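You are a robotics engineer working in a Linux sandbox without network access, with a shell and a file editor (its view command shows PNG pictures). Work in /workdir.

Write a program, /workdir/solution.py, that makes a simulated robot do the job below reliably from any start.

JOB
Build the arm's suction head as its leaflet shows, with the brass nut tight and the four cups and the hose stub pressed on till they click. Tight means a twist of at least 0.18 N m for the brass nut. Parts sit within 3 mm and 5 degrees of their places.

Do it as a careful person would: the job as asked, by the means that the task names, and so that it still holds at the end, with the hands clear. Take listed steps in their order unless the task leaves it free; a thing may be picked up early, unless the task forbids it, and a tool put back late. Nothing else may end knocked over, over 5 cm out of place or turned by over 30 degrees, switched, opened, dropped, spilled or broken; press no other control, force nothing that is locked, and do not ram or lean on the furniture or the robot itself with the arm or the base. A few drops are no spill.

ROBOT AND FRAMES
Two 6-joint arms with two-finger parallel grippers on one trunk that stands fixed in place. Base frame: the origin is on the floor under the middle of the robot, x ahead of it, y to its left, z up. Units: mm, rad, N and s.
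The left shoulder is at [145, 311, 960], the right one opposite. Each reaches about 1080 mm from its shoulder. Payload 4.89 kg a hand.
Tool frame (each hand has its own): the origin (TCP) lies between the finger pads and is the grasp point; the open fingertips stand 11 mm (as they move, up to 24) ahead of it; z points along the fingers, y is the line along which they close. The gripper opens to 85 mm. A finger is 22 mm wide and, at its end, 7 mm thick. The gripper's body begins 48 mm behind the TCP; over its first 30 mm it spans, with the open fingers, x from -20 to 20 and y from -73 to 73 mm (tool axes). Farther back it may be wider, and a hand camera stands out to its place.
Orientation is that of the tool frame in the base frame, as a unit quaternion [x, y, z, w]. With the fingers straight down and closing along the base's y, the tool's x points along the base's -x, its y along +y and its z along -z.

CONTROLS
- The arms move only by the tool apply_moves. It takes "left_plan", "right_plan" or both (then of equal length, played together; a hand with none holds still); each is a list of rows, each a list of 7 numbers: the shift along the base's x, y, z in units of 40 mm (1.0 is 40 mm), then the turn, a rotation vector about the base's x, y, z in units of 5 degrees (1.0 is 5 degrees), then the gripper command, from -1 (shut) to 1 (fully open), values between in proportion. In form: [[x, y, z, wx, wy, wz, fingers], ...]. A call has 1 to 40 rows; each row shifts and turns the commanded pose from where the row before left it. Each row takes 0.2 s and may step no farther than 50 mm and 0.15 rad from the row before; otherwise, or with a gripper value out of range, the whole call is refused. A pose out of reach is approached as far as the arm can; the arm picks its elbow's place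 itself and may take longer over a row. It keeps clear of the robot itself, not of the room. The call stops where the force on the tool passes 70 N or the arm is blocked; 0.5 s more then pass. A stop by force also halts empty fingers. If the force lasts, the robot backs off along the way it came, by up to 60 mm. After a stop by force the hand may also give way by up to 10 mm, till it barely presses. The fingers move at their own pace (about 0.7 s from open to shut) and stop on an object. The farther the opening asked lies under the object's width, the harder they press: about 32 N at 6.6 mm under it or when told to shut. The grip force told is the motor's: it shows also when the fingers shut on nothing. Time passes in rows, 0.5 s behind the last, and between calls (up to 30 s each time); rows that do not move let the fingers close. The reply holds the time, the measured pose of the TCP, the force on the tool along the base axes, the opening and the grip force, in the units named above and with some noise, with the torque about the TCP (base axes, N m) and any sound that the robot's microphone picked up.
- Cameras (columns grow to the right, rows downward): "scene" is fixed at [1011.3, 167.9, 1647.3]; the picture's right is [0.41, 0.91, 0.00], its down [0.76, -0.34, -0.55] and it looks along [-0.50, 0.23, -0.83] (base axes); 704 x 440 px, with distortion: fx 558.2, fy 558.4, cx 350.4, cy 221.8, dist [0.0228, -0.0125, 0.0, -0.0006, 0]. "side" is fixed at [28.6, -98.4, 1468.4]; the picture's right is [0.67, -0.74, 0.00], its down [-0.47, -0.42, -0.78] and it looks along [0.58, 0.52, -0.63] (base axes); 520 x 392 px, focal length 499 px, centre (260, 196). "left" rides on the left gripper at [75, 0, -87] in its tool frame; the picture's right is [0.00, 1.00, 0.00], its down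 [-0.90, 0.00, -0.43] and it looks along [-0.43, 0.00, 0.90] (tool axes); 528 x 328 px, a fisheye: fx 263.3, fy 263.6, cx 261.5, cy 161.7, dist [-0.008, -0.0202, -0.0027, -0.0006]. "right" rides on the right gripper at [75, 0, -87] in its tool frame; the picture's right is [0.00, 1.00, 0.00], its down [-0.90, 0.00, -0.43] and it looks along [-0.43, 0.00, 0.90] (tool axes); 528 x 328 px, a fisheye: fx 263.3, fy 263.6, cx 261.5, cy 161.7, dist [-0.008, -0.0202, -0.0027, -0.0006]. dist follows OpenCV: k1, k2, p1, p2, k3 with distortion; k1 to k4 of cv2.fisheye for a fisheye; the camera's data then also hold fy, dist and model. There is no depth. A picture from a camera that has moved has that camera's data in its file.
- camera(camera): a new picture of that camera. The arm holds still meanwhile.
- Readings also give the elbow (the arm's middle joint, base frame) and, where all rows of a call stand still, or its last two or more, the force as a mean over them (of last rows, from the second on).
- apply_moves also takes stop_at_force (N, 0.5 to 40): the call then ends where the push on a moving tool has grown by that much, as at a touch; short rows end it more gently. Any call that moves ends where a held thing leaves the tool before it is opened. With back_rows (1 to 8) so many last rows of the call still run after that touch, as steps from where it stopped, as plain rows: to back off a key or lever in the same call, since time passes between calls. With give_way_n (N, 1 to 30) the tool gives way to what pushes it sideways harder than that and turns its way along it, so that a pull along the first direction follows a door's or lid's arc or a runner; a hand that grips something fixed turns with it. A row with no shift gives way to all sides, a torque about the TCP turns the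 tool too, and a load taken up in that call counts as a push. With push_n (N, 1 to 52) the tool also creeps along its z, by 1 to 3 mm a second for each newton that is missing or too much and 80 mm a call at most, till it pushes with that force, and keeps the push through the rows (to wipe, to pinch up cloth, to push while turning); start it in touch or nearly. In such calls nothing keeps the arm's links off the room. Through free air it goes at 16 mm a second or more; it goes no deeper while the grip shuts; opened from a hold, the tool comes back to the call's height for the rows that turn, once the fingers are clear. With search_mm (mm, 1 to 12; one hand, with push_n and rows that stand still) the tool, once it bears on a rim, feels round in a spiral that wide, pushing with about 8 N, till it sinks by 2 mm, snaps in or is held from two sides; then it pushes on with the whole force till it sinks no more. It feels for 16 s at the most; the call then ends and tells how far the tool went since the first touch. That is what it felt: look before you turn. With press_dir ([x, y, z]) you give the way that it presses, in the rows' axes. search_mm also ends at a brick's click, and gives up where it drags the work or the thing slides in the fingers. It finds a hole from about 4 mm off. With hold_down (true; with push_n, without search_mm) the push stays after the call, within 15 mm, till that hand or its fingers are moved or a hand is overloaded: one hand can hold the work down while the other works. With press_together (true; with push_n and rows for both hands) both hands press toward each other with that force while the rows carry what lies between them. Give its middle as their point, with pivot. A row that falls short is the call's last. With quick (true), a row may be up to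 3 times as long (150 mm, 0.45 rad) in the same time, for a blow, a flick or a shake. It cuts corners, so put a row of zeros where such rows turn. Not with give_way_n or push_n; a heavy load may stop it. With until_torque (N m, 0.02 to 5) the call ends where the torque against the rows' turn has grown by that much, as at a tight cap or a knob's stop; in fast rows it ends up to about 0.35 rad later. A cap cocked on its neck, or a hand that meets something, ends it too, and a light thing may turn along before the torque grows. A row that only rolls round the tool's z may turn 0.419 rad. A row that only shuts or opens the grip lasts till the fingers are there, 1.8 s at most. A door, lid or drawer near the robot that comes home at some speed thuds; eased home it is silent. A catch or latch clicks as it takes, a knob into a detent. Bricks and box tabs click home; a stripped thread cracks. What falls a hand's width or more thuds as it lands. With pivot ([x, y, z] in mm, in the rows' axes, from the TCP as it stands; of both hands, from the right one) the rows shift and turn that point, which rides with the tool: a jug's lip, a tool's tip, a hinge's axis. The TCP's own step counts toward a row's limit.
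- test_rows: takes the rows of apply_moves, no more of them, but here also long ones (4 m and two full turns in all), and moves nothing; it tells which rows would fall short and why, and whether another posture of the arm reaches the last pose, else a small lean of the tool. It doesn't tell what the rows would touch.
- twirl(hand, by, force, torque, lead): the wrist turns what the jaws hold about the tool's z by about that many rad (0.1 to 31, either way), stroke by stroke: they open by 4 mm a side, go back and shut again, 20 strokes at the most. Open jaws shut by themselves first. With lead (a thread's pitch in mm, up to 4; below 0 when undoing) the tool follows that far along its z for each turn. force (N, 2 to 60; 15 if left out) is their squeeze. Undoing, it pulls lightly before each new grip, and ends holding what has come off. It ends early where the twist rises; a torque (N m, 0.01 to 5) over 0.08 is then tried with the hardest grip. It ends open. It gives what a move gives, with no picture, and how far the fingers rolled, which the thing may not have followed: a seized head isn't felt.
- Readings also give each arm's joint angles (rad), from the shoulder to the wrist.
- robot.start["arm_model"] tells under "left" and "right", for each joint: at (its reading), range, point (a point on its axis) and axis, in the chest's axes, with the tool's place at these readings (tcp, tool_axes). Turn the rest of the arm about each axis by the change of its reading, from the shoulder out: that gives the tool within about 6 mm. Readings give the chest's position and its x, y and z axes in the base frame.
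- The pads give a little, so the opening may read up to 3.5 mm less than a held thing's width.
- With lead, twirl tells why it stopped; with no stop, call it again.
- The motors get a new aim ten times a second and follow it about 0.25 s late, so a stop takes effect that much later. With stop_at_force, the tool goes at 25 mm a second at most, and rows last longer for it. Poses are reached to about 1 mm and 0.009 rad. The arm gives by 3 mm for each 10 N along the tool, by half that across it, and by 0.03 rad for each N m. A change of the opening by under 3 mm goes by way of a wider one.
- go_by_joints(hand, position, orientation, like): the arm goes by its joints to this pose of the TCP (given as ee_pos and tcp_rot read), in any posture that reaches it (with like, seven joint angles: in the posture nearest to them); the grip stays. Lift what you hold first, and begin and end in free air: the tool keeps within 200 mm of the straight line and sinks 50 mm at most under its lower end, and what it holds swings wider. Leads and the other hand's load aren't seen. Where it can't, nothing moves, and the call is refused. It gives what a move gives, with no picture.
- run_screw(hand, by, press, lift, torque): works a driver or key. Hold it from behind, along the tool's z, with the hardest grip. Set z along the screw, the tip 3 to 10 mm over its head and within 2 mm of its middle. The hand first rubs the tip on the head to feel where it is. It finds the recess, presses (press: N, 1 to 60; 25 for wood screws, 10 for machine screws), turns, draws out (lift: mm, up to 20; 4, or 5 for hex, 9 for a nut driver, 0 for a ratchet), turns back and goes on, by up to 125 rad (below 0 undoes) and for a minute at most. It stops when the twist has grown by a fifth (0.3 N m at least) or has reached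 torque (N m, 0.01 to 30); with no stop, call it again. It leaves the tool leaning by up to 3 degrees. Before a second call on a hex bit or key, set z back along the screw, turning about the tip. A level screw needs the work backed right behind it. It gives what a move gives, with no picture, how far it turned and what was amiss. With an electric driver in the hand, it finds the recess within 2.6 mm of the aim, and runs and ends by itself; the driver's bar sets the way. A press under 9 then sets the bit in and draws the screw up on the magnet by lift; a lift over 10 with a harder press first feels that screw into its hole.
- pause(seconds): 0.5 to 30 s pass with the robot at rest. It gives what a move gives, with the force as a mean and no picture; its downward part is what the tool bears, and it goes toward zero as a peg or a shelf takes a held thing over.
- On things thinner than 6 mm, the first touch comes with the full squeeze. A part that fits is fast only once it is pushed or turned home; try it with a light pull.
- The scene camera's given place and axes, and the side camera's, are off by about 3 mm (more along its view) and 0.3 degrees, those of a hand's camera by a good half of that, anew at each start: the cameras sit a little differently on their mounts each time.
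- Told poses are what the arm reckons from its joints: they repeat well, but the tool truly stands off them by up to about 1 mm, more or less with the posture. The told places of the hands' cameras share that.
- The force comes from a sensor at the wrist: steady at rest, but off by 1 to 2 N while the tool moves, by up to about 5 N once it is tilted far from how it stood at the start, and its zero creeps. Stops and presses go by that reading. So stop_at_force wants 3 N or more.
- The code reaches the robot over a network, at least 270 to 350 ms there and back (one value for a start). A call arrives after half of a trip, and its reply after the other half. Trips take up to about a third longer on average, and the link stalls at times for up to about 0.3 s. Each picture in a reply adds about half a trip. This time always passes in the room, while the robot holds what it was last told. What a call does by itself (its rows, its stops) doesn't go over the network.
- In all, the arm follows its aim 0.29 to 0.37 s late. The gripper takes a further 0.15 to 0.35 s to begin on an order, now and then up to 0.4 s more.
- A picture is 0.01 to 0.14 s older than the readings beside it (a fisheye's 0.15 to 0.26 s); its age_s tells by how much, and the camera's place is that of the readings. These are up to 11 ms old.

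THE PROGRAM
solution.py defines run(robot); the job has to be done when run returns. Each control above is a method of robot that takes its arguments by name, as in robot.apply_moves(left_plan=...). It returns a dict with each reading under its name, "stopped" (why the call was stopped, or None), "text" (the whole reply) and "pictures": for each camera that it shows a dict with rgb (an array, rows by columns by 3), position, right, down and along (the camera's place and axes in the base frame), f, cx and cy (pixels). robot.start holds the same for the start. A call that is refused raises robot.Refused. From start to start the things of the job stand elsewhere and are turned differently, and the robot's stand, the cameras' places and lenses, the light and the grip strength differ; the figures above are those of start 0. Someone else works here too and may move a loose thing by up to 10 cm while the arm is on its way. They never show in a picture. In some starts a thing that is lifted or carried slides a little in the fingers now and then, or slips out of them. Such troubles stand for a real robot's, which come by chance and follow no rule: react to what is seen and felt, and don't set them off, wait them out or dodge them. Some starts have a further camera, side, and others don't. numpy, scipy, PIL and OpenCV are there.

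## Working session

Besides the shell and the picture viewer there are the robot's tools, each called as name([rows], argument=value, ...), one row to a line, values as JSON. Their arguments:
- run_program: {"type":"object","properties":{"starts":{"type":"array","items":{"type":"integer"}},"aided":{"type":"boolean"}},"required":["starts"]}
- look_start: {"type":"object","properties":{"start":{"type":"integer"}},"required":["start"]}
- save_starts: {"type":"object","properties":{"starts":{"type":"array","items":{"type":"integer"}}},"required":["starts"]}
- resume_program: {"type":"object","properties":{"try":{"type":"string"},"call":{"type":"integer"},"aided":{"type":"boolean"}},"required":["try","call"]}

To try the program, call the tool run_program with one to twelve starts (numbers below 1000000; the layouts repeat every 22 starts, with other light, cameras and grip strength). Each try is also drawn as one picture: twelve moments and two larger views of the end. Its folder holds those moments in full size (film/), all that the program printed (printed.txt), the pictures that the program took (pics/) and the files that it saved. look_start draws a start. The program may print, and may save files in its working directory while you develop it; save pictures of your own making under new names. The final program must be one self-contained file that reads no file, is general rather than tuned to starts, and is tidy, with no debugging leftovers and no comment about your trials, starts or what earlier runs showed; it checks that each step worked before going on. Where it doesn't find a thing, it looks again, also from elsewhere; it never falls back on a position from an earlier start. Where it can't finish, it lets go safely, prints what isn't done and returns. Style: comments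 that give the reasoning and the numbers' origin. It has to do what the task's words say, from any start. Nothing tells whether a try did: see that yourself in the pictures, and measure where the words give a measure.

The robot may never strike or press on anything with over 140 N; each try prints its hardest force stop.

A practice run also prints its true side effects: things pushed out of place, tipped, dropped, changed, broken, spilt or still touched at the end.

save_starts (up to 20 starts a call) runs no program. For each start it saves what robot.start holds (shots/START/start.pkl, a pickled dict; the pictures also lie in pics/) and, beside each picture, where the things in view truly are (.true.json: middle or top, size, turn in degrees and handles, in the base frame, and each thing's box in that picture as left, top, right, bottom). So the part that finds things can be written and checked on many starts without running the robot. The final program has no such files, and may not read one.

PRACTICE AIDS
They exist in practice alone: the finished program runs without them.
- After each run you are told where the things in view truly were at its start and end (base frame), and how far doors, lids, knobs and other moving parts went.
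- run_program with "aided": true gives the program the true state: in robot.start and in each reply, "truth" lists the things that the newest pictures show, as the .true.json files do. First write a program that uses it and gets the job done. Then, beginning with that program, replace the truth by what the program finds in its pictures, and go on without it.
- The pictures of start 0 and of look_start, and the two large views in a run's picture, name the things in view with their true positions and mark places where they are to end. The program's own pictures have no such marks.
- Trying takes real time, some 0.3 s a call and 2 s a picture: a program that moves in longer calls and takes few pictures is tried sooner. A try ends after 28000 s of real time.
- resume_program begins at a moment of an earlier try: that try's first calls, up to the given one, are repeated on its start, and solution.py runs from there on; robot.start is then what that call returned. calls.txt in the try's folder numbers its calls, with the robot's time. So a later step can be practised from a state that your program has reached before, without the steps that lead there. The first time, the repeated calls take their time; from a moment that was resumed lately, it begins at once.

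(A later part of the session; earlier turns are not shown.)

```bash
cd /workdir && sed -n 1,260p src/5_job.py
```

```text
# ---------------------------------------------------------------- the job

STEPS = [(BODY, None), (STUB, SPIGOT), *[(part, (0, 0)) for part in (IMPELLER, SEAL, FILTER, COVER, CROSS, LIGHT, NUT)],
         *[(CUP, pin) for pin in PINS]]
ALL_ROUND = np.radians(np.arange(0, 360, 7.5))
OVER_PARTS, OVER_HEAD, OVER_ALL = BENCH + 58, BENCH + 112, BENCH + 320
WORKING_REACH = 828.0
LEVEL = np.array([3, 3, 0.01, 1e-3, 1e-3, 0.1])
FREE = np.array([3, 3, 3, 0.1, 0.1, 0.1])
THREADED = np.array([0.4, 0.4, 3, 0.05, 0.05, 0.1])
PITCH = 1.25
CROSS_LEAD = np.radians(1.5)


def grasp(part, p, yaw, lean):
    """The tool pose for a part at p. A leaning hand pinches with the low corner of its pads."""
    pose = tool((0, 0, 0), yaw, lean)
    pinch = p + part.tips * UP - part.aside * flat(yaw + np.pi / 2) - 3 * bool(lean) * flat(yaw)
    return pose.shifted(pinch - pose.out([-11 * bool(lean), 0, tip_reach(part.width)]))


class Load:
    """A part in a hand. held is its pose in the tool frame."""

    def __init__(self, arm, thing, view):
        self.arm, self.thing, self.part = arm, thing, thing.part
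        self.held = view.tool.inverse() @ thing.pose
        self.bias = (view.tool.inverse() @ Fit([view], self.part, thing.pose, FREE, reach=2).pose).p - self.held.p

    @property
    def pose(self):
        return self.arm.pose @ self.held

    @property
    def there(self):
        return self.arm.opening > 0.4 * self.part.width

    def seen_in(self, view):
        return [(self.part, view.tool @ self.held)]

    def check(self):
        if not self.there or abs(self.arm.opening - self.part.width) > 4:
            raise Trouble(f'the {self.part.name} is not in the fingers')

    def measure(self, view, others):
        """Sees whether the part has slid in the fingers, and how far."""
        self.check()
        expected = view.tool @ self.held
        level = Fit([view], self.part, expected, LEVEL, others, reach=3)
        note('held', level, (level.pose.p - expected.p).round(2))
        if level.good and np.linalg.norm(level.pose.p - expected.p) < 0.8:
            self.held = view.tool.inverse() @ level.pose
            return
        fit = max((Fit([view], self.part, expected.shifted(-drop * UP), FREE, others, reach=3) for drop in (0, 3, 6, 9)),
                  key=lambda f: f.weight)
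        note('SLID', fit, (fit.pose.p - expected.p).round(2), self.bias.round(2))
        if fit.good:
            self.held = (view.tool.inverse() @ fit.pose).shifted(-self.bias)


class Job:
    def __init__(self, robot):
        self.robot, self.bench, self.load = robot, Bench(), None
        self.builder, self.helper = Arm(robot, 'left'), Arm(robot, 'right')
        self.parked, self.at_head = set(), False

    # ---- getting about

    def best_pose(self, arm, poses, opening, but=None):
        """Of the tool poses in reach, the one with the most room round it and the least turning."""
        points = self.bench.obstacles(poses[0].p, but)
        close = points[np.linalg.norm(points - poses[0].p, axis=1) < 260]
        tall = points[points[:, 2] > BENCH + 80]
        hand, now, rated = hand_shape(opening, CAMERA_CASE), sum(arm.posture(arm.pose)[:2]), [(-np.inf, -np.inf, None)]
        for pose in poses:
            heading, roll, slack, wrist = arm.posture(pose)
            if abs(roll) < arm.LAST_JOINT - 0.1 and min(slack, arm.posture(pose.shifted(115 * UP))[2]) > 15:
                room = min(hand.distance(pose.into(close)).min(initial=15),
                           np.linalg.norm(tall[:, None] - wrist, axis=2).min(initial=100) - 62)
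                rated.append((room - 0.8 * abs(heading + roll - now) - 0.3 * roll ** 2, room, pose))
        return max(rated, key=lambda r: r[0])[1:]

    def travel(self, arm, goal, clear=OVER_HEAD):
        """Up, across and, from a great height, down again: to over a goal, with all that hangs from the hand clear."""
        for other in {self.builder, self.helper} - {arm} - self.parked:
            self.park(other)
        self.parked.discard(arm)
        below = max(25, -(goal.R @ self.load.held.p)[2]) if self.load else 25
        start, end = arm.pose, goal.shifted(max(clear + below - goal.p[2], 0) * UP)
        level = max(start.p[2], end.p[2])
        way = [pose.shifted((level - pose.p[2]) * UP) for pose in (start, end) if pose.p[2] < level - 8]
        arm.go(*map(arm.within_reach, way + [end]), settle=2)

    def park(self, arm):
        """Beside the robot's own shoulder, above the leaflets' height."""
        p = np.array([380, 480 * arm.side, OVER_ALL])
        arm.go(arm.within_reach(arm.pose.shifted(max(OVER_ALL - arm.pose.p[2], 0) * UP)), tool(p, arm.easy_yaw(p)))
        self.parked.add(arm)

    # ---- finding

    def wanted(self):
        return [part for part, _ in STEPS[len(self.bench.head()):]]

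    def looks_round(self, arm, p):
        """Pictures of a place from three sides, from high enough to show a hand's width round it."""
        for roll in (0, 2, -2):
            yaw = arm.easy_yaw(p) + roll
            self.travel(arm, tool(p + 190 * UP - 30 * flat(yaw), yaw))
            yield arm.look()

    def scene(self):
        return View(self.robot.camera(camera='scene')['pictures']['scene'])

    def search(self, part):
        """Looks over the whole bench again: with the scene camera, then with the hand's from several places."""
        arm = self.builder
        places = [thing.pose.p for thing in self.bench.loose] + [pose.p for _, pose in self.bench.head()]
        middle = np.mean(places or [(600, 0, BENCH)], axis=0)
        self.park(arm)
        self.bench.survey(self.scene(), self.wanted())
        for shift in ((0, 0, 0), (-130, 130, 0), (130, -130, 0), (-130, -130, 0)):
            if any(thing.part is part for thing in self.bench.loose):
                return
            p = middle + shift
            p += (arm.shoulder - p) * max(1 - 720 / arm.distance(p), 0)
            self.travel(arm, tool((*p[:2], OVER_ALL), arm.easy_yaw(p)))
            known = self.bench.loose
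            self.bench.survey(arm.look(), self.wanted())
            self.bench.loose = [t for t in known if t.part is not part] + [t for t in self.bench.loose if t.part is part]
        if not any(thing.part is part for thing in self.bench.loose):
            raise Trouble(f'the {part.name} is nowhere to be seen')

    def plan_grasp(self, thing):
        """The arm, lean and pose to take a thing with: upright by the builder if that can be done."""
        part, plans = thing.part, []
        ways = [(self.builder, 0), (self.builder, 15), (self.builder, 25), (self.helper, 0), (self.helper, 15),
                (self.helper, 25), (self.builder, 35), (self.helper, 35)]
        if part is SEAL:
            ways = [(self.builder, 30), (self.helper, 30)]
        for arm, lean in ways[:1] if thing.brought else ways:
            poses = [grasp(part, thing.pose.p, yaw, np.radians(lean)) for yaw in ALL_ROUND]
            room, pose = self.best_pose(arm, poses, part.width + 16, thing)
            plans.append((room, arm, np.radians(lean), pose))
            if room > 2:
                break
        room, arm, lean, pose = max(plans, key=lambda plan: plan[0])
        if pose is None:
            raise Trouble(f'the {part.name} is out of reach')
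        note('plan', part.name, arm.name, np.degrees(lean), 'room', room, 'distance', arm.distance(pose.p))
        return arm, lean, pose

    def approach(self, part):
        """Brings a hand over the part and measures it there. Returns the thing, the arm, its lean and its yaw."""
        for _ in range(7):
            if not any(thing.part is part for thing in self.bench.loose):
                self.search(part)
            thing = min((t for t in self.bench.loose if t.part is part), key=lambda t: self.builder.distance(t.pose.p))
            arm, lean, pose = self.plan_grasp(thing)
            arm.asked, guess = part.width + 16, thing.pose.p
            self.travel(arm, pose)
            if self.bench.recognise(arm.look(), thing):
                room, _ = self.best_pose(arm, [grasp(part, thing.pose.p, pose.yaw, lean)], arm.asked, thing)
                if np.linalg.norm(thing.pose.p - guess) < (25 if room > 2 else 3):
                    return thing, arm, lean, pose.yaw
            elif not any(self.bench.recognise(view, thing) for view in self.looks_round(arm, guess)):
                self.bench.loose.remove(thing)
                self.bench.mistaken.append((part, guess))
        raise Trouble(f'the {part.name} could not be found')

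    # ---- taking and setting down

    def take(self, thing, arm, lean, yaw):
        part, others = thing.part, self.bench.standing(thing)
        arm.go(grasp(part, thing.pose.p + (part.height - part.tips + 10) * UP, yaw, lean), settle=2)
        fit = locate(arm.look(), part, thing.pose, others, 4)
        note('close', fit)
        if not fit.good:
            raise Trouble(f'the {part.name} is no longer where it was seen')
        pose = grasp(part, fit.pose.p, yaw, lean)
        if arm.feel(pose.p - arm.pose.p, 5) and arm.pose.p[2] > pose.p[2] + 2:
            raise Trouble(f'the fingers met something on their way to the {part.name}')
        arm.grip(0)
        view = arm.look()
        gripped = Fit([view], part, fit.pose, others=others, reach=3)
        note('gripped', gripped)
        thing.pose = (gripped if gripped.good else fit).pose
        self.bench.loose = [t for t in self.bench.loose if t is not thing]
        self.load = Load(arm, thing, view)
        self.load.check()

    def take_again(self, part, pose):
        """Takes hold of a part that is on the head but not home."""
        arm, lean = self.builder, np.radians(30) * (part is SEAL)
        arm.asked = part.width + part.play
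        _, goal = self.best_pose(arm, [grasp(part, pose.p, yaw, lean) for yaw in ALL_ROUND], arm.asked)
        if goal is None:
            raise Trouble('the head is out of reach')
        self.travel(arm, goal)
        self.take(Thing(part, Pose.upright(*pose.p, pose.yaw)), arm, lean, goal.yaw)

    def release(self):
        arm, part = self.load.arm, self.load.part
        arm.grip(part.width + part.play)
        self.load = None
        self.travel(arm, arm.pose)

    def set_down(self):
        """Stands the load on a free spot that the builder reaches well."""
        load = self.load
        arm, part, start = load.arm, load.part, load.pose
        spot = self.bench.free_spot(part, start.p, [(self.builder, WORKING_REACH - 25), (arm, 860)])
        places, around = [Pose.upright(*spot, turn) for turn in ALL_ROUND], self.bench.obstacles(spot)
        gaps = [part.distance(place.into(around)).min(initial=25) for place in places]
        poses = [place @ load.held.inverse() for place, gap in zip(places, gaps) if gap > max(gaps) - 3]
        room, pose = self.best_pose(arm, poses, part.width + 8)
        if pose is None:
            self.bench.shun(spot)
            raise Trouble(f'the hand cannot set the {part.name} down there')
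        note('set down', spot, 'room', room)
        way = np.linspace(start.p, spot, 30)
        past_body = any(np.hypot(*(way - p.p)[:, :2].T).min() < part.radius + 110
                        for other, p in self.bench.standing() if other is BODY)
        self.travel(arm, pose, OVER_HEAD if past_body else OVER_PARTS)
        load.measure(arm.look(), self.bench.standing())
        arm.go(arm.pose.shifted((OVER_PARTS - 4 - load.pose.p[2]) * UP))
        touched = arm.feel((BENCH - 8 - load.pose.p[2]) * UP, 5)
        note('touched at', load.pose.p)
        load.check()
        if not touched or load.pose.p[2] > BENCH + 7:
            self.bench.shun(spot)
            raise Trouble(f'the {part.name} did not come down on bare bench')
        self.bench.loose.append(Thing(part, Pose.upright(*load.pose.p[:2], yaw=load.pose.yaw), brought=True))
        self.release()

    def fetch(self, part):
        """Ends with the part in the builder's hand. One that it cannot take upright is first brought nearer."""
        for _ in range(3):
            thing, arm, lean, yaw = self.approach(part)
            self.take(thing, arm, lean, yaw)
            if arm is self.builder and (not lean or part is SEAL):
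                return
            self.set_down()
        raise Trouble(f'the {part.name} could not be brought within reach')

    # ---- getting ready

    def get_ready(self):
        bench, view = self.bench, View(self.robot.start['pictures']['scene'])
        bench.survey(view, self.wanted())
        bench.map(view)
        bench.mark_safe()
        self.builder, self.helper = sorted((self.builder, self.helper), key=lambda arm: sum(
            12 * (arm.distance(t.pose.p) > WORKING_REACH) if t.part is BODY else arm.distance(t.pose.p) > 885
            for t in bench.loose))
        note('builder', self.builder.name, [(t.part.name[:4], *map(int, t.pose.p[:2])) for t in bench.loose])

    def place_body(self):
```

```bash
cd /workdir && sed -n 260,470p src/5_job.py; cat dev/mock.py dev/show.py dev/truth.py; ls runs
```

```text
    def place_body(self):
        for _ in range(3):
            thing, arm, lean, yaw = self.approach(BODY)
            self.bench.map(self.scene())
            if self.builder.distance(thing.pose.p) < WORKING_REACH:
                self.bench.fit_on(BODY, self.calibrate(thing.pose))
                return self.bench.loose.remove(thing)
            self.take(thing, arm, lean, yaw)
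            self.set_down()
        raise Trouble('the head body could not be brought within reach')

    def calibrate(self, body):
        """Finds how the builder's camera sits on its mount, from six pictures of the body. Returns the body's pose."""
        arm, views = self.builder, []
        for roll, height, back in ((0, 140, 0), (0, 200, 0), (2, 140, 0), (2, 140, 55), (-2, 140, 55), (-2, 200, -20)):
            yaw = arm.easy_yaw(body.p) + roll
            self.travel(arm, tool(body.p + height * UP - back * flat(yaw), yaw))
            views.append(arm.look())
        fit = Fit(views, BODY, body, reach=10, calibrate=True)
        fit = Fit(views, BODY, fit.pose, reach=2, calibrate=True)
        note('calibrated', fit, fit.mount.round(4))
        if fit.share < 0.75:
            raise Trouble('the pictures of the head body do not agree')
        arm.mount = fit.mount
        return fit.pose

    # ---- building

    def see_head(self, view):
        """Measures the head in this picture and says so, or else goes to look for it from higher up."""
        if self.bench.follow_head(view, self.load.seen_in(view)):
            return True
        for view in self.looks_round(self.builder, self.bench.stacks[-1].pose.p):
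            if self.bench.find_head(view, self.load.seen_in(view)):
                return False
        raise Trouble('the head is not to be seen')

    def seat(self, part, at):
        frame = self.bench.stacks[-1].pose
        return Pose.upright(*frame.out([*at, 0])[:2], BENCH + part.seat, frame.yaw + CROSS_LEAD * (part is CROSS))

    def aim(self, at):
        """Brings the load over its seat, its foot just above the shaft, pin or spigot."""
        load = self.load
        arm, part = load.arm, load.part
        for _ in range(4):
            seat = self.seat(part, at)
            turns = np.arange(part.fold) * 2 * np.pi / part.fold if part in (CROSS, LIGHT) else ALL_ROUND
            poses = [seat @ Pose.upright(0, 0, 0, turn) @ load.held.inverse() for turn in turns]
            room, pose = self.best_pose(arm, poses, part.width + 8)
            note('room', room)
            if pose is None:
                raise Trouble('the head is out of reach')
            self.travel(arm, pose)
            load.check()
            if part.mouth < BODY.height and not self.see_head(arm.look()):
                continue
            arm.go(pose.shifted(self.seat(part, at).p - seat.p + (part.mouth + 9 - part.seat) * UP), settle=2)
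            view = arm.look()
            load.measure(view, self.bench.head())
            if not self.see_head(view):
                continue
            seat = self.seat(part, at)
            shift = (seat.p - load.pose.p) * [1, 1, 0]
            turn = wrap(seat.yaw - load.pose.yaw, 2 * np.pi / part.fold) if part in (CROSS, LIGHT) else 0
            note('shift', shift.round(2), 'turn', np.degrees(turn), 'tilt', np.degrees(load.pose.tilt))
            if np.linalg.norm(shift) < 4 and load.pose.tilt < 0.05:
                goal = load.pose.nudged([*shift[:2], BENCH + part.mouth + 3 - load.pose.p[2], 0, 0, turn])
                return arm.go(goal @ load.held.inverse())
        raise Trouble(f'the {part.name} could not be lined up')

    def gap(self):
        return self.load.pose.p[2] - BENCH - self.load.part.seat

    def lower(self, within):
        """Lets the load down until it is within so many mm of its seat."""
        arm = self.builder
        for attempt in range(4):
            if attempt == 2:
                arm.push(10, search_mm=3)
            arm.feel(-(self.gap() + 5) * UP)
            self.load.check()
            note('gap', self.gap())
            if self.gap() < within:
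                return
        raise Trouble(f'the {self.load.part.name} sticks {self.gap():.0f} mm above its seat')

    def snap_on(self):
        for force in (12, 18, 24):
            if not self.builder.clicked:
                self.builder.push(force)
                note('gap', self.gap())
        if not self.builder.clicked:
            raise Trouble(f'the {self.load.part.name} did not click')

    def regrip_nut(self, height, joint):
        arm = self.builder
        arm.grip(NUT.width + 9)
        arm.play(arm.way([arm.pose.shifted((height - arm.pose.p[2]) * UP)], 45) + arm.rolling(arm.last_joint - joint))
        arm.grip(0)
        self.load.check()

    def screw_on(self):
        arm = self.builder
        home, left = arm.pose.p[2] - self.gap(), self.gap()
        for _ in range(11):
            before = arm.last_joint
            resisted = arm.play(arm.rolling(before + arm.LAST_JOINT), push_n=8, until_torque=0.08)
            left -= PITCH * (before - arm.last_joint) / (2 * np.pi)
            note('left', left)
            if resisted and left < 1.5:
                break
            self.regrip_nut(home + max(left, 0), arm.LAST_JOINT)
        else:
            raise Trouble('the brass nut does not run home')
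        proofs = 0
        for force in (16, 16, 20, 20):
            self.regrip_nut(home, max(arm.last_joint, -2))
            arm.push(force)
            resisted = arm.play(arm.rolling(0.5, 0.04), push_n=force, until_torque=0.26) or arm.twist > 0.25
            proofs += bool(resisted) and arm.pose.p[2] > home - NUT.tips
            if proofs == 2:
                return
        raise Trouble('the brass nut does not get tight')

    def on_seat(self, part, at):
        """Looks for the part on its shaft, pin or spigot. Returns its pose there, or None."""
        arm, bench = self.builder, self.bench
        self.travel(arm, arm.pose)
        for view in chain([arm.look()], self.looks_round(arm, bench.stacks[-1].pose.p)):
            place = self.seat(part, at)
            shaft = [(part, place)]
            if bench.follow_head(view, shaft) or bench.find_head(view, shaft):
                place = self.seat(part, at)
                fit = max((Fit([view], part, place.shifted(up * UP), THREADED, bench.head(), reach=1)
                           for up in range(0, int(part.mouth - part.seat) + 1, 3)), key=lambda f: f.weight)
                note('placed', fit, (fit.pose.p - place.p).round(2))
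                if fit.share > 0.45 and fit.count >= 20 and np.linalg.norm((fit.pose.p - place.p)[:2]) < 2:
                    return fit.pose
        return None

    def mount(self, part, at):
        arm = self.builder
        pose = self.at_head and self.on_seat(part, at)
        if pose:
            self.take_again(part, pose)
        else:
            self.at_head = arm.clicked = False
            self.fetch(part)
            self.at_head = True
            self.aim(at)
        self.lower({NUT: 9, SEAL: 6, STUB: 5, CUP: 5}.get(part, 3.5))
        yaw = self.load.pose.yaw
        try:
            if part is NUT:
                self.screw_on()
            elif part in (STUB, CUP):
                self.snap_on()
        finally:
            self.release()
        pose = self.on_seat(part, at)
        if not pose or pose.p[2] > BENCH + part.seat + (4.5 if part is SEAL else 3):
            raise Trouble(f'the {part.name} is not down on its seat')
        self.bench.fit_on(part, Pose.upright(*self.seat(part, at).p, pose.yaw if part is CROSS else yaw))
        self.at_head = False

    def free_hand(self):
        """After a step that failed: what is still held goes back on the bench, and the hands go up."""
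        for _ in range(3):
            if self.load and self.load.there:
                try:
                    self.travel(self.load.arm, self.load.arm.pose)
                    self.set_down()
                except Trouble as trouble:
                    print(f'Trying another spot: {trouble}.')
        if self.load:
            self.bench.loose.append(self.load.thing)
            self.release()
        for arm in {self.builder, self.helper} - self.parked:
            self.travel(arm, arm.pose)

    def build(self):
        """Takes the steps in turn. A step that fails is begun afresh, five times at the most."""
        self.get_ready()
        for part, at in STEPS:
            note('=====', part.name)
            for tries_left in range(5, -1, -1):
                try:
                    self.place_body() if part is BODY else self.mount(part, at)
                    break
                except Trouble as trouble:
                    if not tries_left:
                        raise
                    print(f'Trying again: {trouble}.')
                    self.free_hand()
                    self.bench.mistaken.clear()


def run(robot):
    job = Job(robot)
    try:
        job.build()
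        print('The suction head is built.')
    except (Trouble, robot.Refused) as trouble:
        print(f'Giving up: {trouble}. Not done: {", ".join(part.name for part in job.wanted())}.')
    try:
        job.free_hand()
        job.park(job.builder)
    except (Trouble, robot.Refused) as trouble:
        print(f'The hands could not be drawn back: {trouble}.')
import sys,pickle,json,time,numpy as np,cv2
sys.path.insert(0,'/workdir/dev')
from truth import truth
exec(open('/workdir/solution.py').read())
PART=dict(body=BODY,imp=IMPELLER,fil=FILTER,seal=SEAL,cover=COVER,cross=CROSS,light=LIGHT,nut=NUT,cup=CUP,stub=STUB)
class FakeFit:
    def __init__(s,views,shape,guess,*a,**k): s.pose=guess; s.mount=np.zeros(6); s.share=1; s.count=100; s.good=True; s.weight=1
    def __repr__(s): return ''
Fit=FakeFit
class Robot:
    class Refused(Exception): pass
    def __init__(s,n):
        s.start=pickle.load(open(f'/workdir/shots/{n}/start.pkl','rb')); s.t=0
        s.pose={a:Pose(s.start[a+'_ee_pos'],Rotation.from_quat(s.start[a+'_tcp_rot']).as_matrix()) for a in('left','right')}
        s.w={'left':85,'right':85}; T=truth(n)
        s.things=[Thing(PART[k],Pose.upright(*p,yaw=np.radians(y))) for k,p,y in T if k!='leaf']
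        L=[t for t in T if t[0]=='leaf']; s.leaf=None; s.minroom=(999,); s.slack=999; s.roll=0; s.turned=0; s.target=None
        if L:
            P=Pose.upright(*L[0][1],yaw=np.radians(L[0][2])); g=np.mgrid[-210:211:10,0:298:10].reshape(2,-1).T
            s.leaf=P.out(np.c_[g[:,0],-96.5+g[:,1]*np.cos(1.1),g[:,1]*np.sin(1.1)])
    def apply_moves(s,**k):
        a='left' if 'left_plan' in k else 'right'; job=JOB[0]; arm=job.builder if job.builder.name==a else job.helper; stopped=None;text=''
        assert 1<=len(k[a+'_plan'])<=40
        for r in k[a+'_plan']:
            r=np.array(r); assert np.linalg.norm(r[:3])*40<=50 and abs(r[6])<=1
            assert np.linalg.norm(r[3:6])*np.radians(5)<=(0.419 if not r[:3].any() else 0.15)
            s.pose[a]=s.pose[a].nudged(np.r_[r[:3]*40,r[3:6]*np.radians(5)]); s.t+=0.2
            h,roll,slack,wr=arm.posture(s.pose[a]); s.slack=min(s.slack,slack); s.roll=max(s.roll,abs(roll))
            if s.leaf is not None:
                d=min(hand_shape(s.w[a],CAMERA_CASE).distance(s.pose[a].into(s.leaf)).min(),np.linalg.norm(s.leaf[:,None]-wr,axis=2).min()-62)
                s.minroom=min(s.minroom,(round(d),CALLS[0]+1))
            if 'until_torque' in k:
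                s.turned+=abs(r[5])*np.radians(5)
                if s.turned>38: stopped='torque'; break
        s.w[a]=(r[6]+1)*42.5
        if s.w[a]==0: s.w[a]=s.target.part.width
        if 'stop_at_force' in k and job.load:
            gap=job.load.pose.p[2]+s.pose[a].p[2]-arm.pose.p[2]-BENCH
            rest=0 if gap<0 else job.load.part.seat+6.5*(job.load.part is NUT)
            s.pose[a]=s.pose[a].shifted((rest-gap)*UP); stopped='force'; text='snap'
            if rest==0: s.target.pose=Pose.upright(*job.load.pose.p[:2],yaw=job.load.pose.yaw); s.moved.append((s.target.part,s.target.pose))
        s.t+=0.9
        return {'t':s.t,'stopped':stopped,'text':text,a+'_ee_pos':s.pose[a].p.round(1).tolist(),a+'_tcp_rot':Rotation.from_matrix(s.pose[a].R).as_quat(),a+'_width':s.w[a],a+'_contact_force':[0,0,0],a+'_ft_torque':[0,0,0],a+'_joint angles':[roll*arm.side]}
    def camera(s,camera):
        s.t+=0.4
        if camera=='scene': return {'pictures':{'scene':s.start['pictures']['scene']}}
        c=s.pose[camera]@CAMERA
        return {'pictures':{camera:dict(s.start['pictures'][camera],position=c.p,right=c.R[:,0],down=c.R[:,1],along=c.R[:,2])}}
def recognise(self,view,thing):
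    t=min((t for t in R.things if t.part is thing.part),key=lambda t:np.linalg.norm(t.pose.p-thing.pose.p))
    if np.linalg.norm(t.pose.p-thing.pose.p)>100: note('NOT THERE'); return False
    thing.pose=t.pose; R.target=t; return True
Bench.recognise=recognise
ims=[]
for n in eval(sys.argv[1]):
    R=Robot(n); R.moved=[]; JOB.clear(); LOG.clear(); CALLS[0]=0; t0=time.time()
    try: _run(Spy(R))
    except Exception: traceback.print_exc()
    open(f'/tmp/mock{n}.txt','w').write('\n'.join(LOG))
    plans=[l.split() for l in LOG if l.startswith('    plan')]
    odd=[' '.join(p[1:]).replace('distance','d') for p in plans if p[-6]!=JOB[0].builder.name or (float(p[-5])>0 and p[1]!='seal') or float(p[-3])<4]
    _print(n,JOB[0].builder.name,f't={R.t:.0f} cpu={time.time()-t0:.0f} leaf',R.minroom,'slack',round(R.slack),'roll',round(R.roll,2),'relays',len(R.moved),'NOT',sum('NOT THERE' in l for l in LOG),[l for l in LOG if l.startswith('    room') and float(l.split()[1])<0 or 'set down' in l and float(l.split()[-1])<4])
    if '-v' in sys.argv: _print('     ',*odd,sep=' | ')
    b=JOB[0].bench; im=np.zeros((700,700,3),np.uint8); im[b.margin>0]=(150,190,220)
    for p in b.clutter: cv2.circle(im,tuple(int(x) for x in ((p[:2]-b.grid[0,0])/2)[::-1]),2,(0,0,int(min(255,p[2]-BENCH))),-1)
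    X=lambda p:tuple(int(x) for x in ((p[:2]-b.grid[0,0])/2)[::-1])
    if R.leaf is not None:
        for p in R.leaf[R.leaf[:,2]<745]: cv2.circle(im,X(p),2,(255,255,0),-1)
    for k,p,y in truth(n):
        if k!='leaf': cv2.circle(im,X(p),int(PART[k].radius/2),(0,120,0),1)
    for part,pose in R.moved: cv2.circle(im,X(pose.p),int(part.radius/2),(255,0,0),2)
    im=im[100:620,80:600].copy(); cv2.putText(im,str(n),(5,25),0,0.9,(255,255,255),2); ims.append(im)
while len(ims)%4: ims.append(ims[0]*0)
cv2.imwrite('/workdir/dev/a.png',np.vstack([np.hstack(ims[i:i+4]) for i in range(0,len(ims),4)]))
import pickle,sys,cv2,numpy as np
S=pickle.load(open(sys.argv[1]+'/shots.pkl','rb'))
print([(i,s['tag']) for i,s in enumerate(S)])
idx=[int(a) for a in sys.argv[2].split(",") if int(a)<len(S)]
ims=[]
for i in idx:
    im=(255*(S[i]['rgb'][:,:,::-1]/255.)**0.7).astype(np.uint8)[90:328,142:380]
    im=cv2.resize(im,None,fx=2.2,fy=2.2,interpolation=cv2.INTER_CUBIC); cv2.putText(im,f"{i} {S[i]['tag']}",(5,20),0,0.6,(0,255,255),1); ims.append(im)
while len(ims)%3: ims.append(ims[0]*0)
cv2.imwrite('dev/a.png',np.vstack([np.hstack(ims[i:i+3]) for i in range(0,len(ims),3)]))
import json,numpy as np
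NAMES={'head body':'body','impeller':'imp','pleated filter':'fil','seal ring':'seal','filter cover':'cover','nozzle cross':'cross','light ring':'light','brass nut':'nut','suction cup':'cup','hose stub':'stub','suction head leaflet':'leaf'}
def truth(s):
    T={}
    for ss in (s,s%22,s%22+22):
      for c in ['scene','left','right','side']:
        try: t=json.load(open(f'/workdir/shots/{ss}/pics/000_{c}.true.json'))
        except Exception: continue
        for o in t['things']:
            if o['name'] in NAMES:
                p=np.array(o['centre'][:2]); n=NAMES[o['name']]
                if n=='body':
                    a=np.radians(o['yaw']); p=p-13.5*np.array([np.cos(a),np.sin(a)])
                T[(n,tuple(o['centre']))]=(n,p,o['yaw'])
    return list(T.values())
002_start1
004_start0
005_start0
006_start0
007_start0
008_start0
009_start0
010_start0
011_start0
012_start0
013_start0
014_start0
015_start0
016_start0
017_start0
018_start0
019_start0
020_start22
021_start22
021_start7
022_start22
023_start22
024_start0
024_start1
024_start12
024_start3
024_start5
024_start8
025_start1
025_start11
025_start13
025_start15
025_start18
025_start2
025_start3
025_start4
025_start5
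025_start6
025_start8
025_start9
026_start0
026_start1
026_start12
026_start2
027_start2
028_start2
```

View /workdir/start0/pics/000_scene.png

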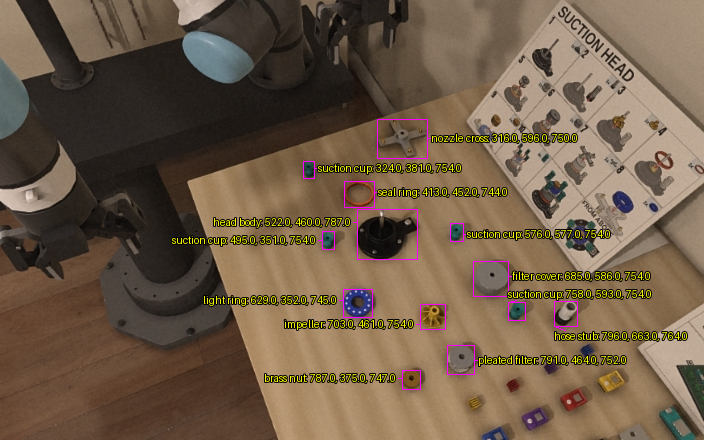

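```bash
cd /workdir && ls runs/025_start4 runs/025_start4/film | head -40; for r in runs/025_*; do echo $r; grep -n "left the tool\|PRINT\|thud" $r/log.txt | cut -c1-230 | head -8; done
```

```text
runs/025_start4:
calls.txt
film
film.png
log.txt
pics
printed.txt
shots.pkl
solution.py

runs/025_start4/film:
00_0s.png
01_26s.png
02_64s.png
03_88s.png
04_114s.png
05_145s.png
06_206s.png
07_256s.png
08_325s.png
09_403s.png
10_569s.png
11_631s.png
runs/025_start1
121:    PRINT Trying again: the impeller is not down on its seat.
143:    PRINT Trying again: the impeller is not down on its seat.
202:    PRINT Trying again: the seal ring is not down on its seat.
414:    PRINT Trying again: the brass nut does not get tight.
454:    PRINT Trying again: the brass nut does not get tight.
496:    PRINT Trying again: the brass nut does not get tight.
538:    PRINT Trying again: the brass nut does not get tight.
580:    PRINT Trying again: the brass nut does not get tight.
runs/025_start11
421:    PRINT Trying again: the suction cup sticks 8 mm above its seat.
447:    PRINT Trying again: the suction cup is not in the fingers.
639:    PRINT The suction head is built.
runs/025_start13
127:    PRINT Trying again: the impeller is not down on its seat.
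155:    PRINT Trying again: the impeller is not down on its seat.
182:    PRINT Trying again: the impeller is not down on its seat.
204:    PRINT Trying again: the impeller is not down on its seat.
232:    PRINT Trying again: the impeller is not down on its seat.
259:    PRINT Giving up: the impeller is not down on its seat. Not done: impeller, seal ring, pleated filter, filter cover, nozzle cross, light ring, brass nut, suction cup, suction cup, suction cup, suction cup.
runs/025_start15
151:    PRINT Trying again: the impeller is not down on its seat.
174:    PRINT Trying again: the impeller sticks 6 mm above its seat.
194:    PRINT Trying again: the impeller is no longer where it was seen.
239:    PRINT Trying again: the impeller is not down on its seat.
648:    PRINT The suction head is built.
runs/025_start18
156:    PRINT Trying again: the pleated filter is not in the fingers.
308:#182 t=306 r n=13  p=[794.8, 2.7, 880.9] y=109 F=[-0.1, -1.3, -1.7] T=-0.03 w=0.0 heard: thud stopped in row 9 (right hand): the held thing left the tool
309:    PRINT Trying again: the right arm was stopped (stopped in row 9 (right hand): the held thing left the tool; the commanded pose is now the measured one).
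328:    PRINT Trying again: the brass nut is not in the fingers.
343:    PRINT Trying again: the brass nut is not in the fingers.
358:    PRINT Trying again: the brass nut is not in the fingers.
373:    PRINT Trying again: the brass nut is not in the fingers.
388:    PRINT Giving up: the brass nut is not in the fingers. Not done: brass nut, suction cup, suction cup, suction cup, suction cup.
runs/025_start2
342:    PRINT Trying again: the brass nut does not get tight.
384:    PRINT Trying again: the brass nut does not get tight.
555:    PRINT The suction head is built.
runs/025_start3
35:#24 t=51 r n=15  p=[847.1, -71.6, 902.6] y=165 F=[0.3, 0.2, -0.2] T=0.0 w=0.0 heard: thud stopped in row 12 (right hand): the held thing left the tool
36:    PRINT Trying again: the right arm was stopped (stopped in row 12 (right hand): the held thing left the tool; the commanded pose is now the measured one).
143:    PRINT Trying again: the hose stub is out of reach.
145:    PRINT Trying again: the hose stub is out of reach.
147:    PRINT Trying again: the hose stub is out of reach.
149:    PRINT Trying again: the hose stub is out of reach.
151:    PRINT Giving up: the hose stub is out of reach. Not done: hose stub, impeller, seal ring, pleated filter, filter cover, nozzle cross, light ring, brass nut, suction cup, suction cup, suction cup, suction cup.
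runs/025_start4
176:    PRINT Trying again: the nozzle cross is no longer where it was seen.
407:    PRINT Trying again: the suction cup sticks 8 mm above its seat.
417:    PRINT Trying another spot: the suction cup did not come down on bare bench.
545:    PRINT Trying again: the suction cup is out of reach.
546:    PRINT Trying again: the suction cup is out of reach.
547:    PRINT Trying again: the suction cup is out of reach.
548:    PRINT Trying again: the suction cup is out of reach.
549:    PRINT Trying again: the suction cup is out of reach.
runs/025_start5
109:    PRINT Trying again: the impeller is not down on its seat.
131:    PRINT Trying again: the impeller is not down on its seat.
154:    PRINT Trying again: the impeller sticks 4 mm above its seat.
216:    PRINT Trying again: the impeller is not down on its seat.
238:    PRINT Trying again: the impeller is not down on its seat.
265:    PRINT Giving up: the impeller is not down on its seat. Not done: impeller, seal ring, pleated filter, filter cover, nozzle cross, light ring, brass nut, suction cup, suction cup, suction cup, suction cup.
runs/025_start6
84:    PRINT Trying again: the impeller is not down on its seat.
107:    PRINT Trying again: the impeller sticks 4 mm above its seat.
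162:    PRINT Trying again: the impeller is not down on its seat.
185:    PRINT Trying again: the impeller sticks 4 mm above its seat.
206:    PRINT Trying again: the impeller is no longer where it was seen.
220:    PRINT Giving up: the impeller is not in the fingers. Not done: impeller, seal ring, pleated filter, filter cover, nozzle cross, light ring, brass nut, suction cup, suction cup, suction cup, suction cup.
runs/025_start8
104:    PRINT Trying again: the impeller is not down on its seat.
127:    PRINT Trying again: the impeller sticks 5 mm above its seat.
182:    PRINT Trying again: the impeller is not down on its seat.
205:    PRINT Trying again: the impeller sticks 4 mm above its seat.
306:#181 t=358 r n=11  p=[637.0, -222.2, 882.4] y=179 F=[-0.1, 2.6, 0.2] T=-0.02 w=0.0 stopped in row 10 (right hand): the held thing left the tool
307:    PRINT Trying again: the right arm was stopped (stopped in row 10 (right hand): the held thing left the tool; the commanded pose is now the measured one).
516:    PRINT Trying again: the pleated filter could not be found.
711:    PRINT Trying again: the pleated filter could not be found.
runs/025_start9
475:    PRINT The suction head is built.
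```

```bash
cd /workdir && sed -n 18,42p runs/025_start3/log.txt | cut -c1-220; echo; sed -n 288,312p runs/025_start8/log.txt | cut -c1-220; echo; sed -n 140,158p runs/025_start18/log.txt | cut -c1-220;  sed -n 295,330p runs/025_start18/log.txt | cut -c1-220
```

```text
#14 shot 6 right 
#15 t=37 r n=6  p=[781.2, -48.7, 939.5] y=82 F=[-0.1, -0.2, -0.6] T=0.03 w=23.5 
#16 shot 7 right 
    calibrated [778.36 -68.04 740.  ] yaw 22.5 tilt 0.0 share 0.96/911 [ 7.1530e-01  6.9520e-01 -4.9593e+00 -1.1000e-03  1.2000e-03 -2.6000e-03]
    ===== hose stub
    plan hose stub right 0.0 room 15.0 distance 873.52
#17 t=40 r n=8  p=[886.4, -136.5, 877.4] y=112 F=[-0.2, 0.0, 0.1] T=0.01 w=36.8 
#18 shot 8 right 
    seen hose stub 0.56 [ 884.13 -134.95  740.  ] yaw 0.0 tilt 0.0 share 0.94/82
#19 t=42 r n=4  p=[884.2, -133.9, 823.0] y=112 F=[0.3, -0.1, 0.2] T=0.01 w=36.8 
#20 shot 9 right 
    close [ 884.47 -135.23  740.  ] yaw 0.0 tilt 0.0 share 0.91/85
#21 t=45 r n=4 {'stop_at_force': 5} p=[884.5, -135.4, 791.3] y=112 F=[-0.3, 0.0, 0.1] T=0.03 w=36.8 
#22 t=47 r n=2  p=[884.6, -135.4, 791.6] y=112 F=[-0.4, -0.1, -0.2] T=0.02 w=18.5 
#23 shot 10 right 
    gripped [ 884.96 -135.29  740.  ] yaw 0.0 tilt 0.0 share 0.83/75
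    room 15.0
#24 t=51 r n=15  p=[847.1, -71.6, 902.6] y=165 F=[0.3, 0.2, -0.2] T=0.0 w=0.0 heard: thud stopped in row 12 (right hand): the held thing left the tool
    PRINT Trying again: the right arm was stopped (stopped in row 12 (right hand): the held thing left the tool; the commanded pose is now the measured one).
#25 t=53 r n=2  p=[847.2, -71.3, 903.0] y=165 F=[0.0, 0.5, -0.1] T=0.01 w=28.0 
#26 t=54 r n=3  p=[847.2, -71.3, 903.0] y=165 F=[0.2, 0.4, -0.4] T=0.01 w=28.0 
#27 t=56 r n=3  p=[847.2, -71.3, 903.0] y=165 F=[0.4, 0.4, -0.2] T=0.01 w=28.0 
#28 t=57 r n=3  p=[847.2, -71.3, 903.0] y=165 F=[0.4, 0.0, -0.2] T=0.01 w=28.0 
#29 shot 11 right 
    head [778.51 -68.26 740.  ] yaw 22.5 tilt 0.0 share 1.00/129

#171 t=342 r n=5  p=[636.3, -247.8, 877.0] y=179 F=[-0.9, -0.5, 1.8] T=-0.03 w=11.9 
#172 t=344 r n=3  p=[636.3, -247.8, 876.9] y=179 F=[-1.2, -0.9, 1.9] T=-0.06 w=11.9 
#173 shot 55 right 
    head [ 630.24 -275.78  740.  ] yaw -90.8 tilt 0.0 share 0.84/198
    placed [ 630.55 -275.27  773.93] yaw -90.8 tilt 3.0 share 0.90/106 [0.3  0.5  3.93]
    ===== pleated filter
    plan pleated filter right 0.0 room 15.0 distance 707.77
#174 t=347 r n=7  p=[656.2, -37.5, 876.9] y=-180 F=[-0.1, -0.3, 0.0] T=0.0 w=56.5 
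#175 shot 56 right 
    seen pleated filter 0.98 [656.79 -39.   740.  ] yaw -0.0 tilt 0.0 share 0.83/106
#176 t=350 r n=4  p=[657.8, -39.3, 796.7] y=180 F=[0.0, -0.3, 0.4] T=0.02 w=56.5 
#177 shot 57 right 
    close [657.11 -38.94 740.  ] yaw 0.0 tilt 0.0 share 0.89/110
#178 t=352 r n=4 {'stop_at_force': 5} p=[657.6, -38.4, 770.4] y=180 F=[-0.2, -0.1, 0.2] T=0.01 w=56.5 
#179 t=355 r n=2  p=[657.5, -38.5, 770.4] y=180 F=[0.0, -0.6, 0.4] T=0.0 w=39.6 
#180 shot 58 right 
    gripped [657.24 -38.41 740.  ] yaw 0.0 tilt 0.0 share 0.80/112
    room 9.05
#181 t=358 r n=11  p=[637.0, -222.2, 882.4] y=179 F=[-0.1, 2.6, 0.2] T=-0.02 w=0.0 stopped in row 10 (right hand): the held thing left the tool
    PRINT Trying again: the right arm was stopped (stopped in row 10 (right hand): the held thing left the tool; the commanded pose is now the measured one).
#182 t=360 r n=2  p=[637.7, -218.8, 882.5] y=179 F=[0.5, -0.2, 0.2] T=0.0 w=47.5 
#183 t=362 r n=3  p=[637.7, -218.9, 882.5] y=179 F=[0.1, -0.3, 0.3] T=0.0 w=47.5 
#184 t=363 r n=3  p=[637.7, -218.9, 882.5] y=179 F=[-0.1, -0.4, 0.0] T=-0.01 w=47.5 
#185 t=365 r n=3  p=[637.7, -218.8, 882.5] y=179 F=[0.2, -0.5, 0.1] T=0.0 w=47.5 
#186 shot 59 right 

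    seen pleated filter 0.55 [756.6   50.02 740.  ] yaw 0.0 tilt 0.0 share 0.25/76
    seen pleated filter 0.37 [840.47  82.15 740.  ] yaw -0.0 tilt 0.0 share 0.25/115
#84 t=146 l n=9  p=[832.3, -19.8, 930.1] y=158 F=[-0.2, 1.0, -0.1] T=-0.01 w=56.4 
#85 shot 30 left 
    seen pleated filter 0.95 [877.1  -45.64 740.  ] yaw 0.0 tilt 0.0 share 0.93/111
    plan pleated filter left 15.0 room 14.91 distance 941.96
#86 t=148 l n=22  p=[836.0, -22.2, 929.7] y=174 F=[-0.1, -0.1, 0.3] T=0.0 w=56.4 
#87 shot 31 left 
    seen pleated filter 0.97 [876.92 -45.69 740.  ] yaw 0.0 tilt 0.0 share 0.92/111
#88 t=150 l n=18  p=[837.2, -22.5, 920.9] y=-178 F=[0.3, 0.5, -0.3] T=-0.02 w=56.4 
#89 shot 32 left 
    close [877.11 -45.49 740.  ] yaw 0.0 tilt 0.0 share 0.91/111
#90 t=154 l n=20 {'stop_at_force': 5} p=[846.5, -29.0, 876.0] y=-178 F=[-0.8, 0.0, 0.9] T=-0.01 w=56.4 
#91 t=156 l n=2  p=[846.8, -28.9, 876.1] y=-178 F=[-0.6, 0.6, 0.5] T=0.0 w=0.0 
#92 shot 33 left 
    gripped [877.18 -45.82 740.  ] yaw 0.0 tilt 0.0 share 0.92/92
    PRINT Trying again: the pleated filter is not in the fingers.
#93 t=159 l n=2  p=[846.8, -28.9, 876.1] y=-178 F=[-0.9, 0.3, -0.1] T=0.01 w=48.0 
#94 t=160 l n=3  p=[838.2, -23.5, 876.8] y=-178 F=[0.1, -0.6, -0.1] T=-0.02 w=48.0 
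    plan brass nut right 15.0 room 15.0 distance 906.79
#174 t=291 l n=19  p=[379.5, 480.2, 1059.2] y=-145 F=[0.2, -0.2, 0.0] T=0.0 w=58.0 
#175 t=297 r n=21  p=[919.0, -125.6, 876.6] y=90 F=[0.3, -1.0, 0.1] T=0.01 w=43.6 
#176 shot 59 right 
    seen brass nut 0.97 [ 920.26 -122.23  740.  ] yaw 0.0 tilt 0.0 share 0.79/72
#177 t=299 r n=4  p=[920.2, -121.8, 790.1] y=90 F=[0.0, -0.4, 0.4] T=0.01 w=43.6 
#178 shot 60 right 
    close [ 920.54 -122.73  740.  ] yaw -0.0 tilt 0.0 share 0.85/85
#179 t=301 r n=3 {'stop_at_force': 5} p=[920.0, -121.5, 771.7] y=90 F=[-0.1, -0.3, 0.9] T=0.02 w=43.6 
#180 t=303 r n=2  p=[920.0, -121.6, 771.6] y=90 F=[0.1, -0.5, 1.4] T=-0.01 w=28.8 
#181 shot 61 right 
    gripped [ 921.01 -122.79  740.  ] yaw -0.0 tilt 0.0 share 0.81/84
    set down [672. 128. 740.] room 15.0
#182 t=306 r n=13  p=[794.8, 2.7, 880.9] y=109 F=[-0.1, -1.3, -1.7] T=-0.03 w=0.0 heard: thud stopped in row 9 (right hand): the held thing left the tool
    PRINT Trying again: the right arm was stopped (stopped in row 9 (right hand): the held thing left the tool; the commanded pose is now the measured one).
#183 t=308 r n=2  p=[794.7, 4.2, 883.7] y=109 F=[-0.7, -0.2, 0.7] T=-0.04 w=36.0 
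#184 t=309 r n=3  p=[794.7, 4.2, 883.7] y=109 F=[-0.1, -0.1, 0.4] T=-0.01 w=36.0 
#185 t=311 r n=3  p=[794.7, 4.2, 883.7] y=109 F=[-0.5, 0.0, 0.4] T=-0.03 w=36.0 
    plan brass nut right 15.0 room 15.0 distance 911.33
#186 t=313 r n=6  p=[920.7, -122.2, 876.8] y=90 F=[-0.2, 0.2, -0.2] T=-0.02 w=44.0 
#187 shot 62 right 
    seen brass nut 0.54 [ 964.52 -147.92  740.  ] yaw -0.0 tilt 0.0 share 0.67/64
    plan brass nut right 25.0 room 8.85 distance 943.08
#188 t=315 r n=31  p=[921.7, -124.9, 877.1] y=109 F=[0.2, -0.4, 1.2] T=0.0 w=44.0 
#189 shot 63 right 
    seen brass nut 0.81 [ 964.35 -147.78  740.  ] yaw 0.0 tilt 0.0 share 0.78/89
#190 t=317 r n=28  p=[921.0, -125.3, 875.4] y=111 F=[-0.1, 1.2, 0.1] T=0.03 w=44.0 
#191 shot 64 right 
    close [ 964.16 -147.61  740.  ] yaw 0.0 tilt 0.0 share 0.78/89
#192 t=320 r n=15 {'stop_at_force': 5} p=[929.1, -131.4, 847.5] y=111 F=[-0.3, 0.4, 0.5] T=-0.01 w=44.0 
#193 t=322 r n=2  p=[929.1, -131.4, 847.7] y=111 F=[-0.9, -0.1, -0.2] T=-0.05 w=0.0 
#194 shot 65 right 
    gripped [ 963.94 -147.92  740.  ] yaw 0.0 tilt 0.0 share 0.78/32
    PRINT Trying again: the brass nut is not in the fingers.
#195 t=324 r n=2  p=[929.1, -131.4, 847.7] y=111 F=[-0.4, 0.3, 0.1] T=-0.02 w=36.0 
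#196 t=326 r n=4  p=[915.2, -136.1, 876.4] y=111 F=[-0.1, 0.0, 0.2] T=0.0 w=36.0 
```

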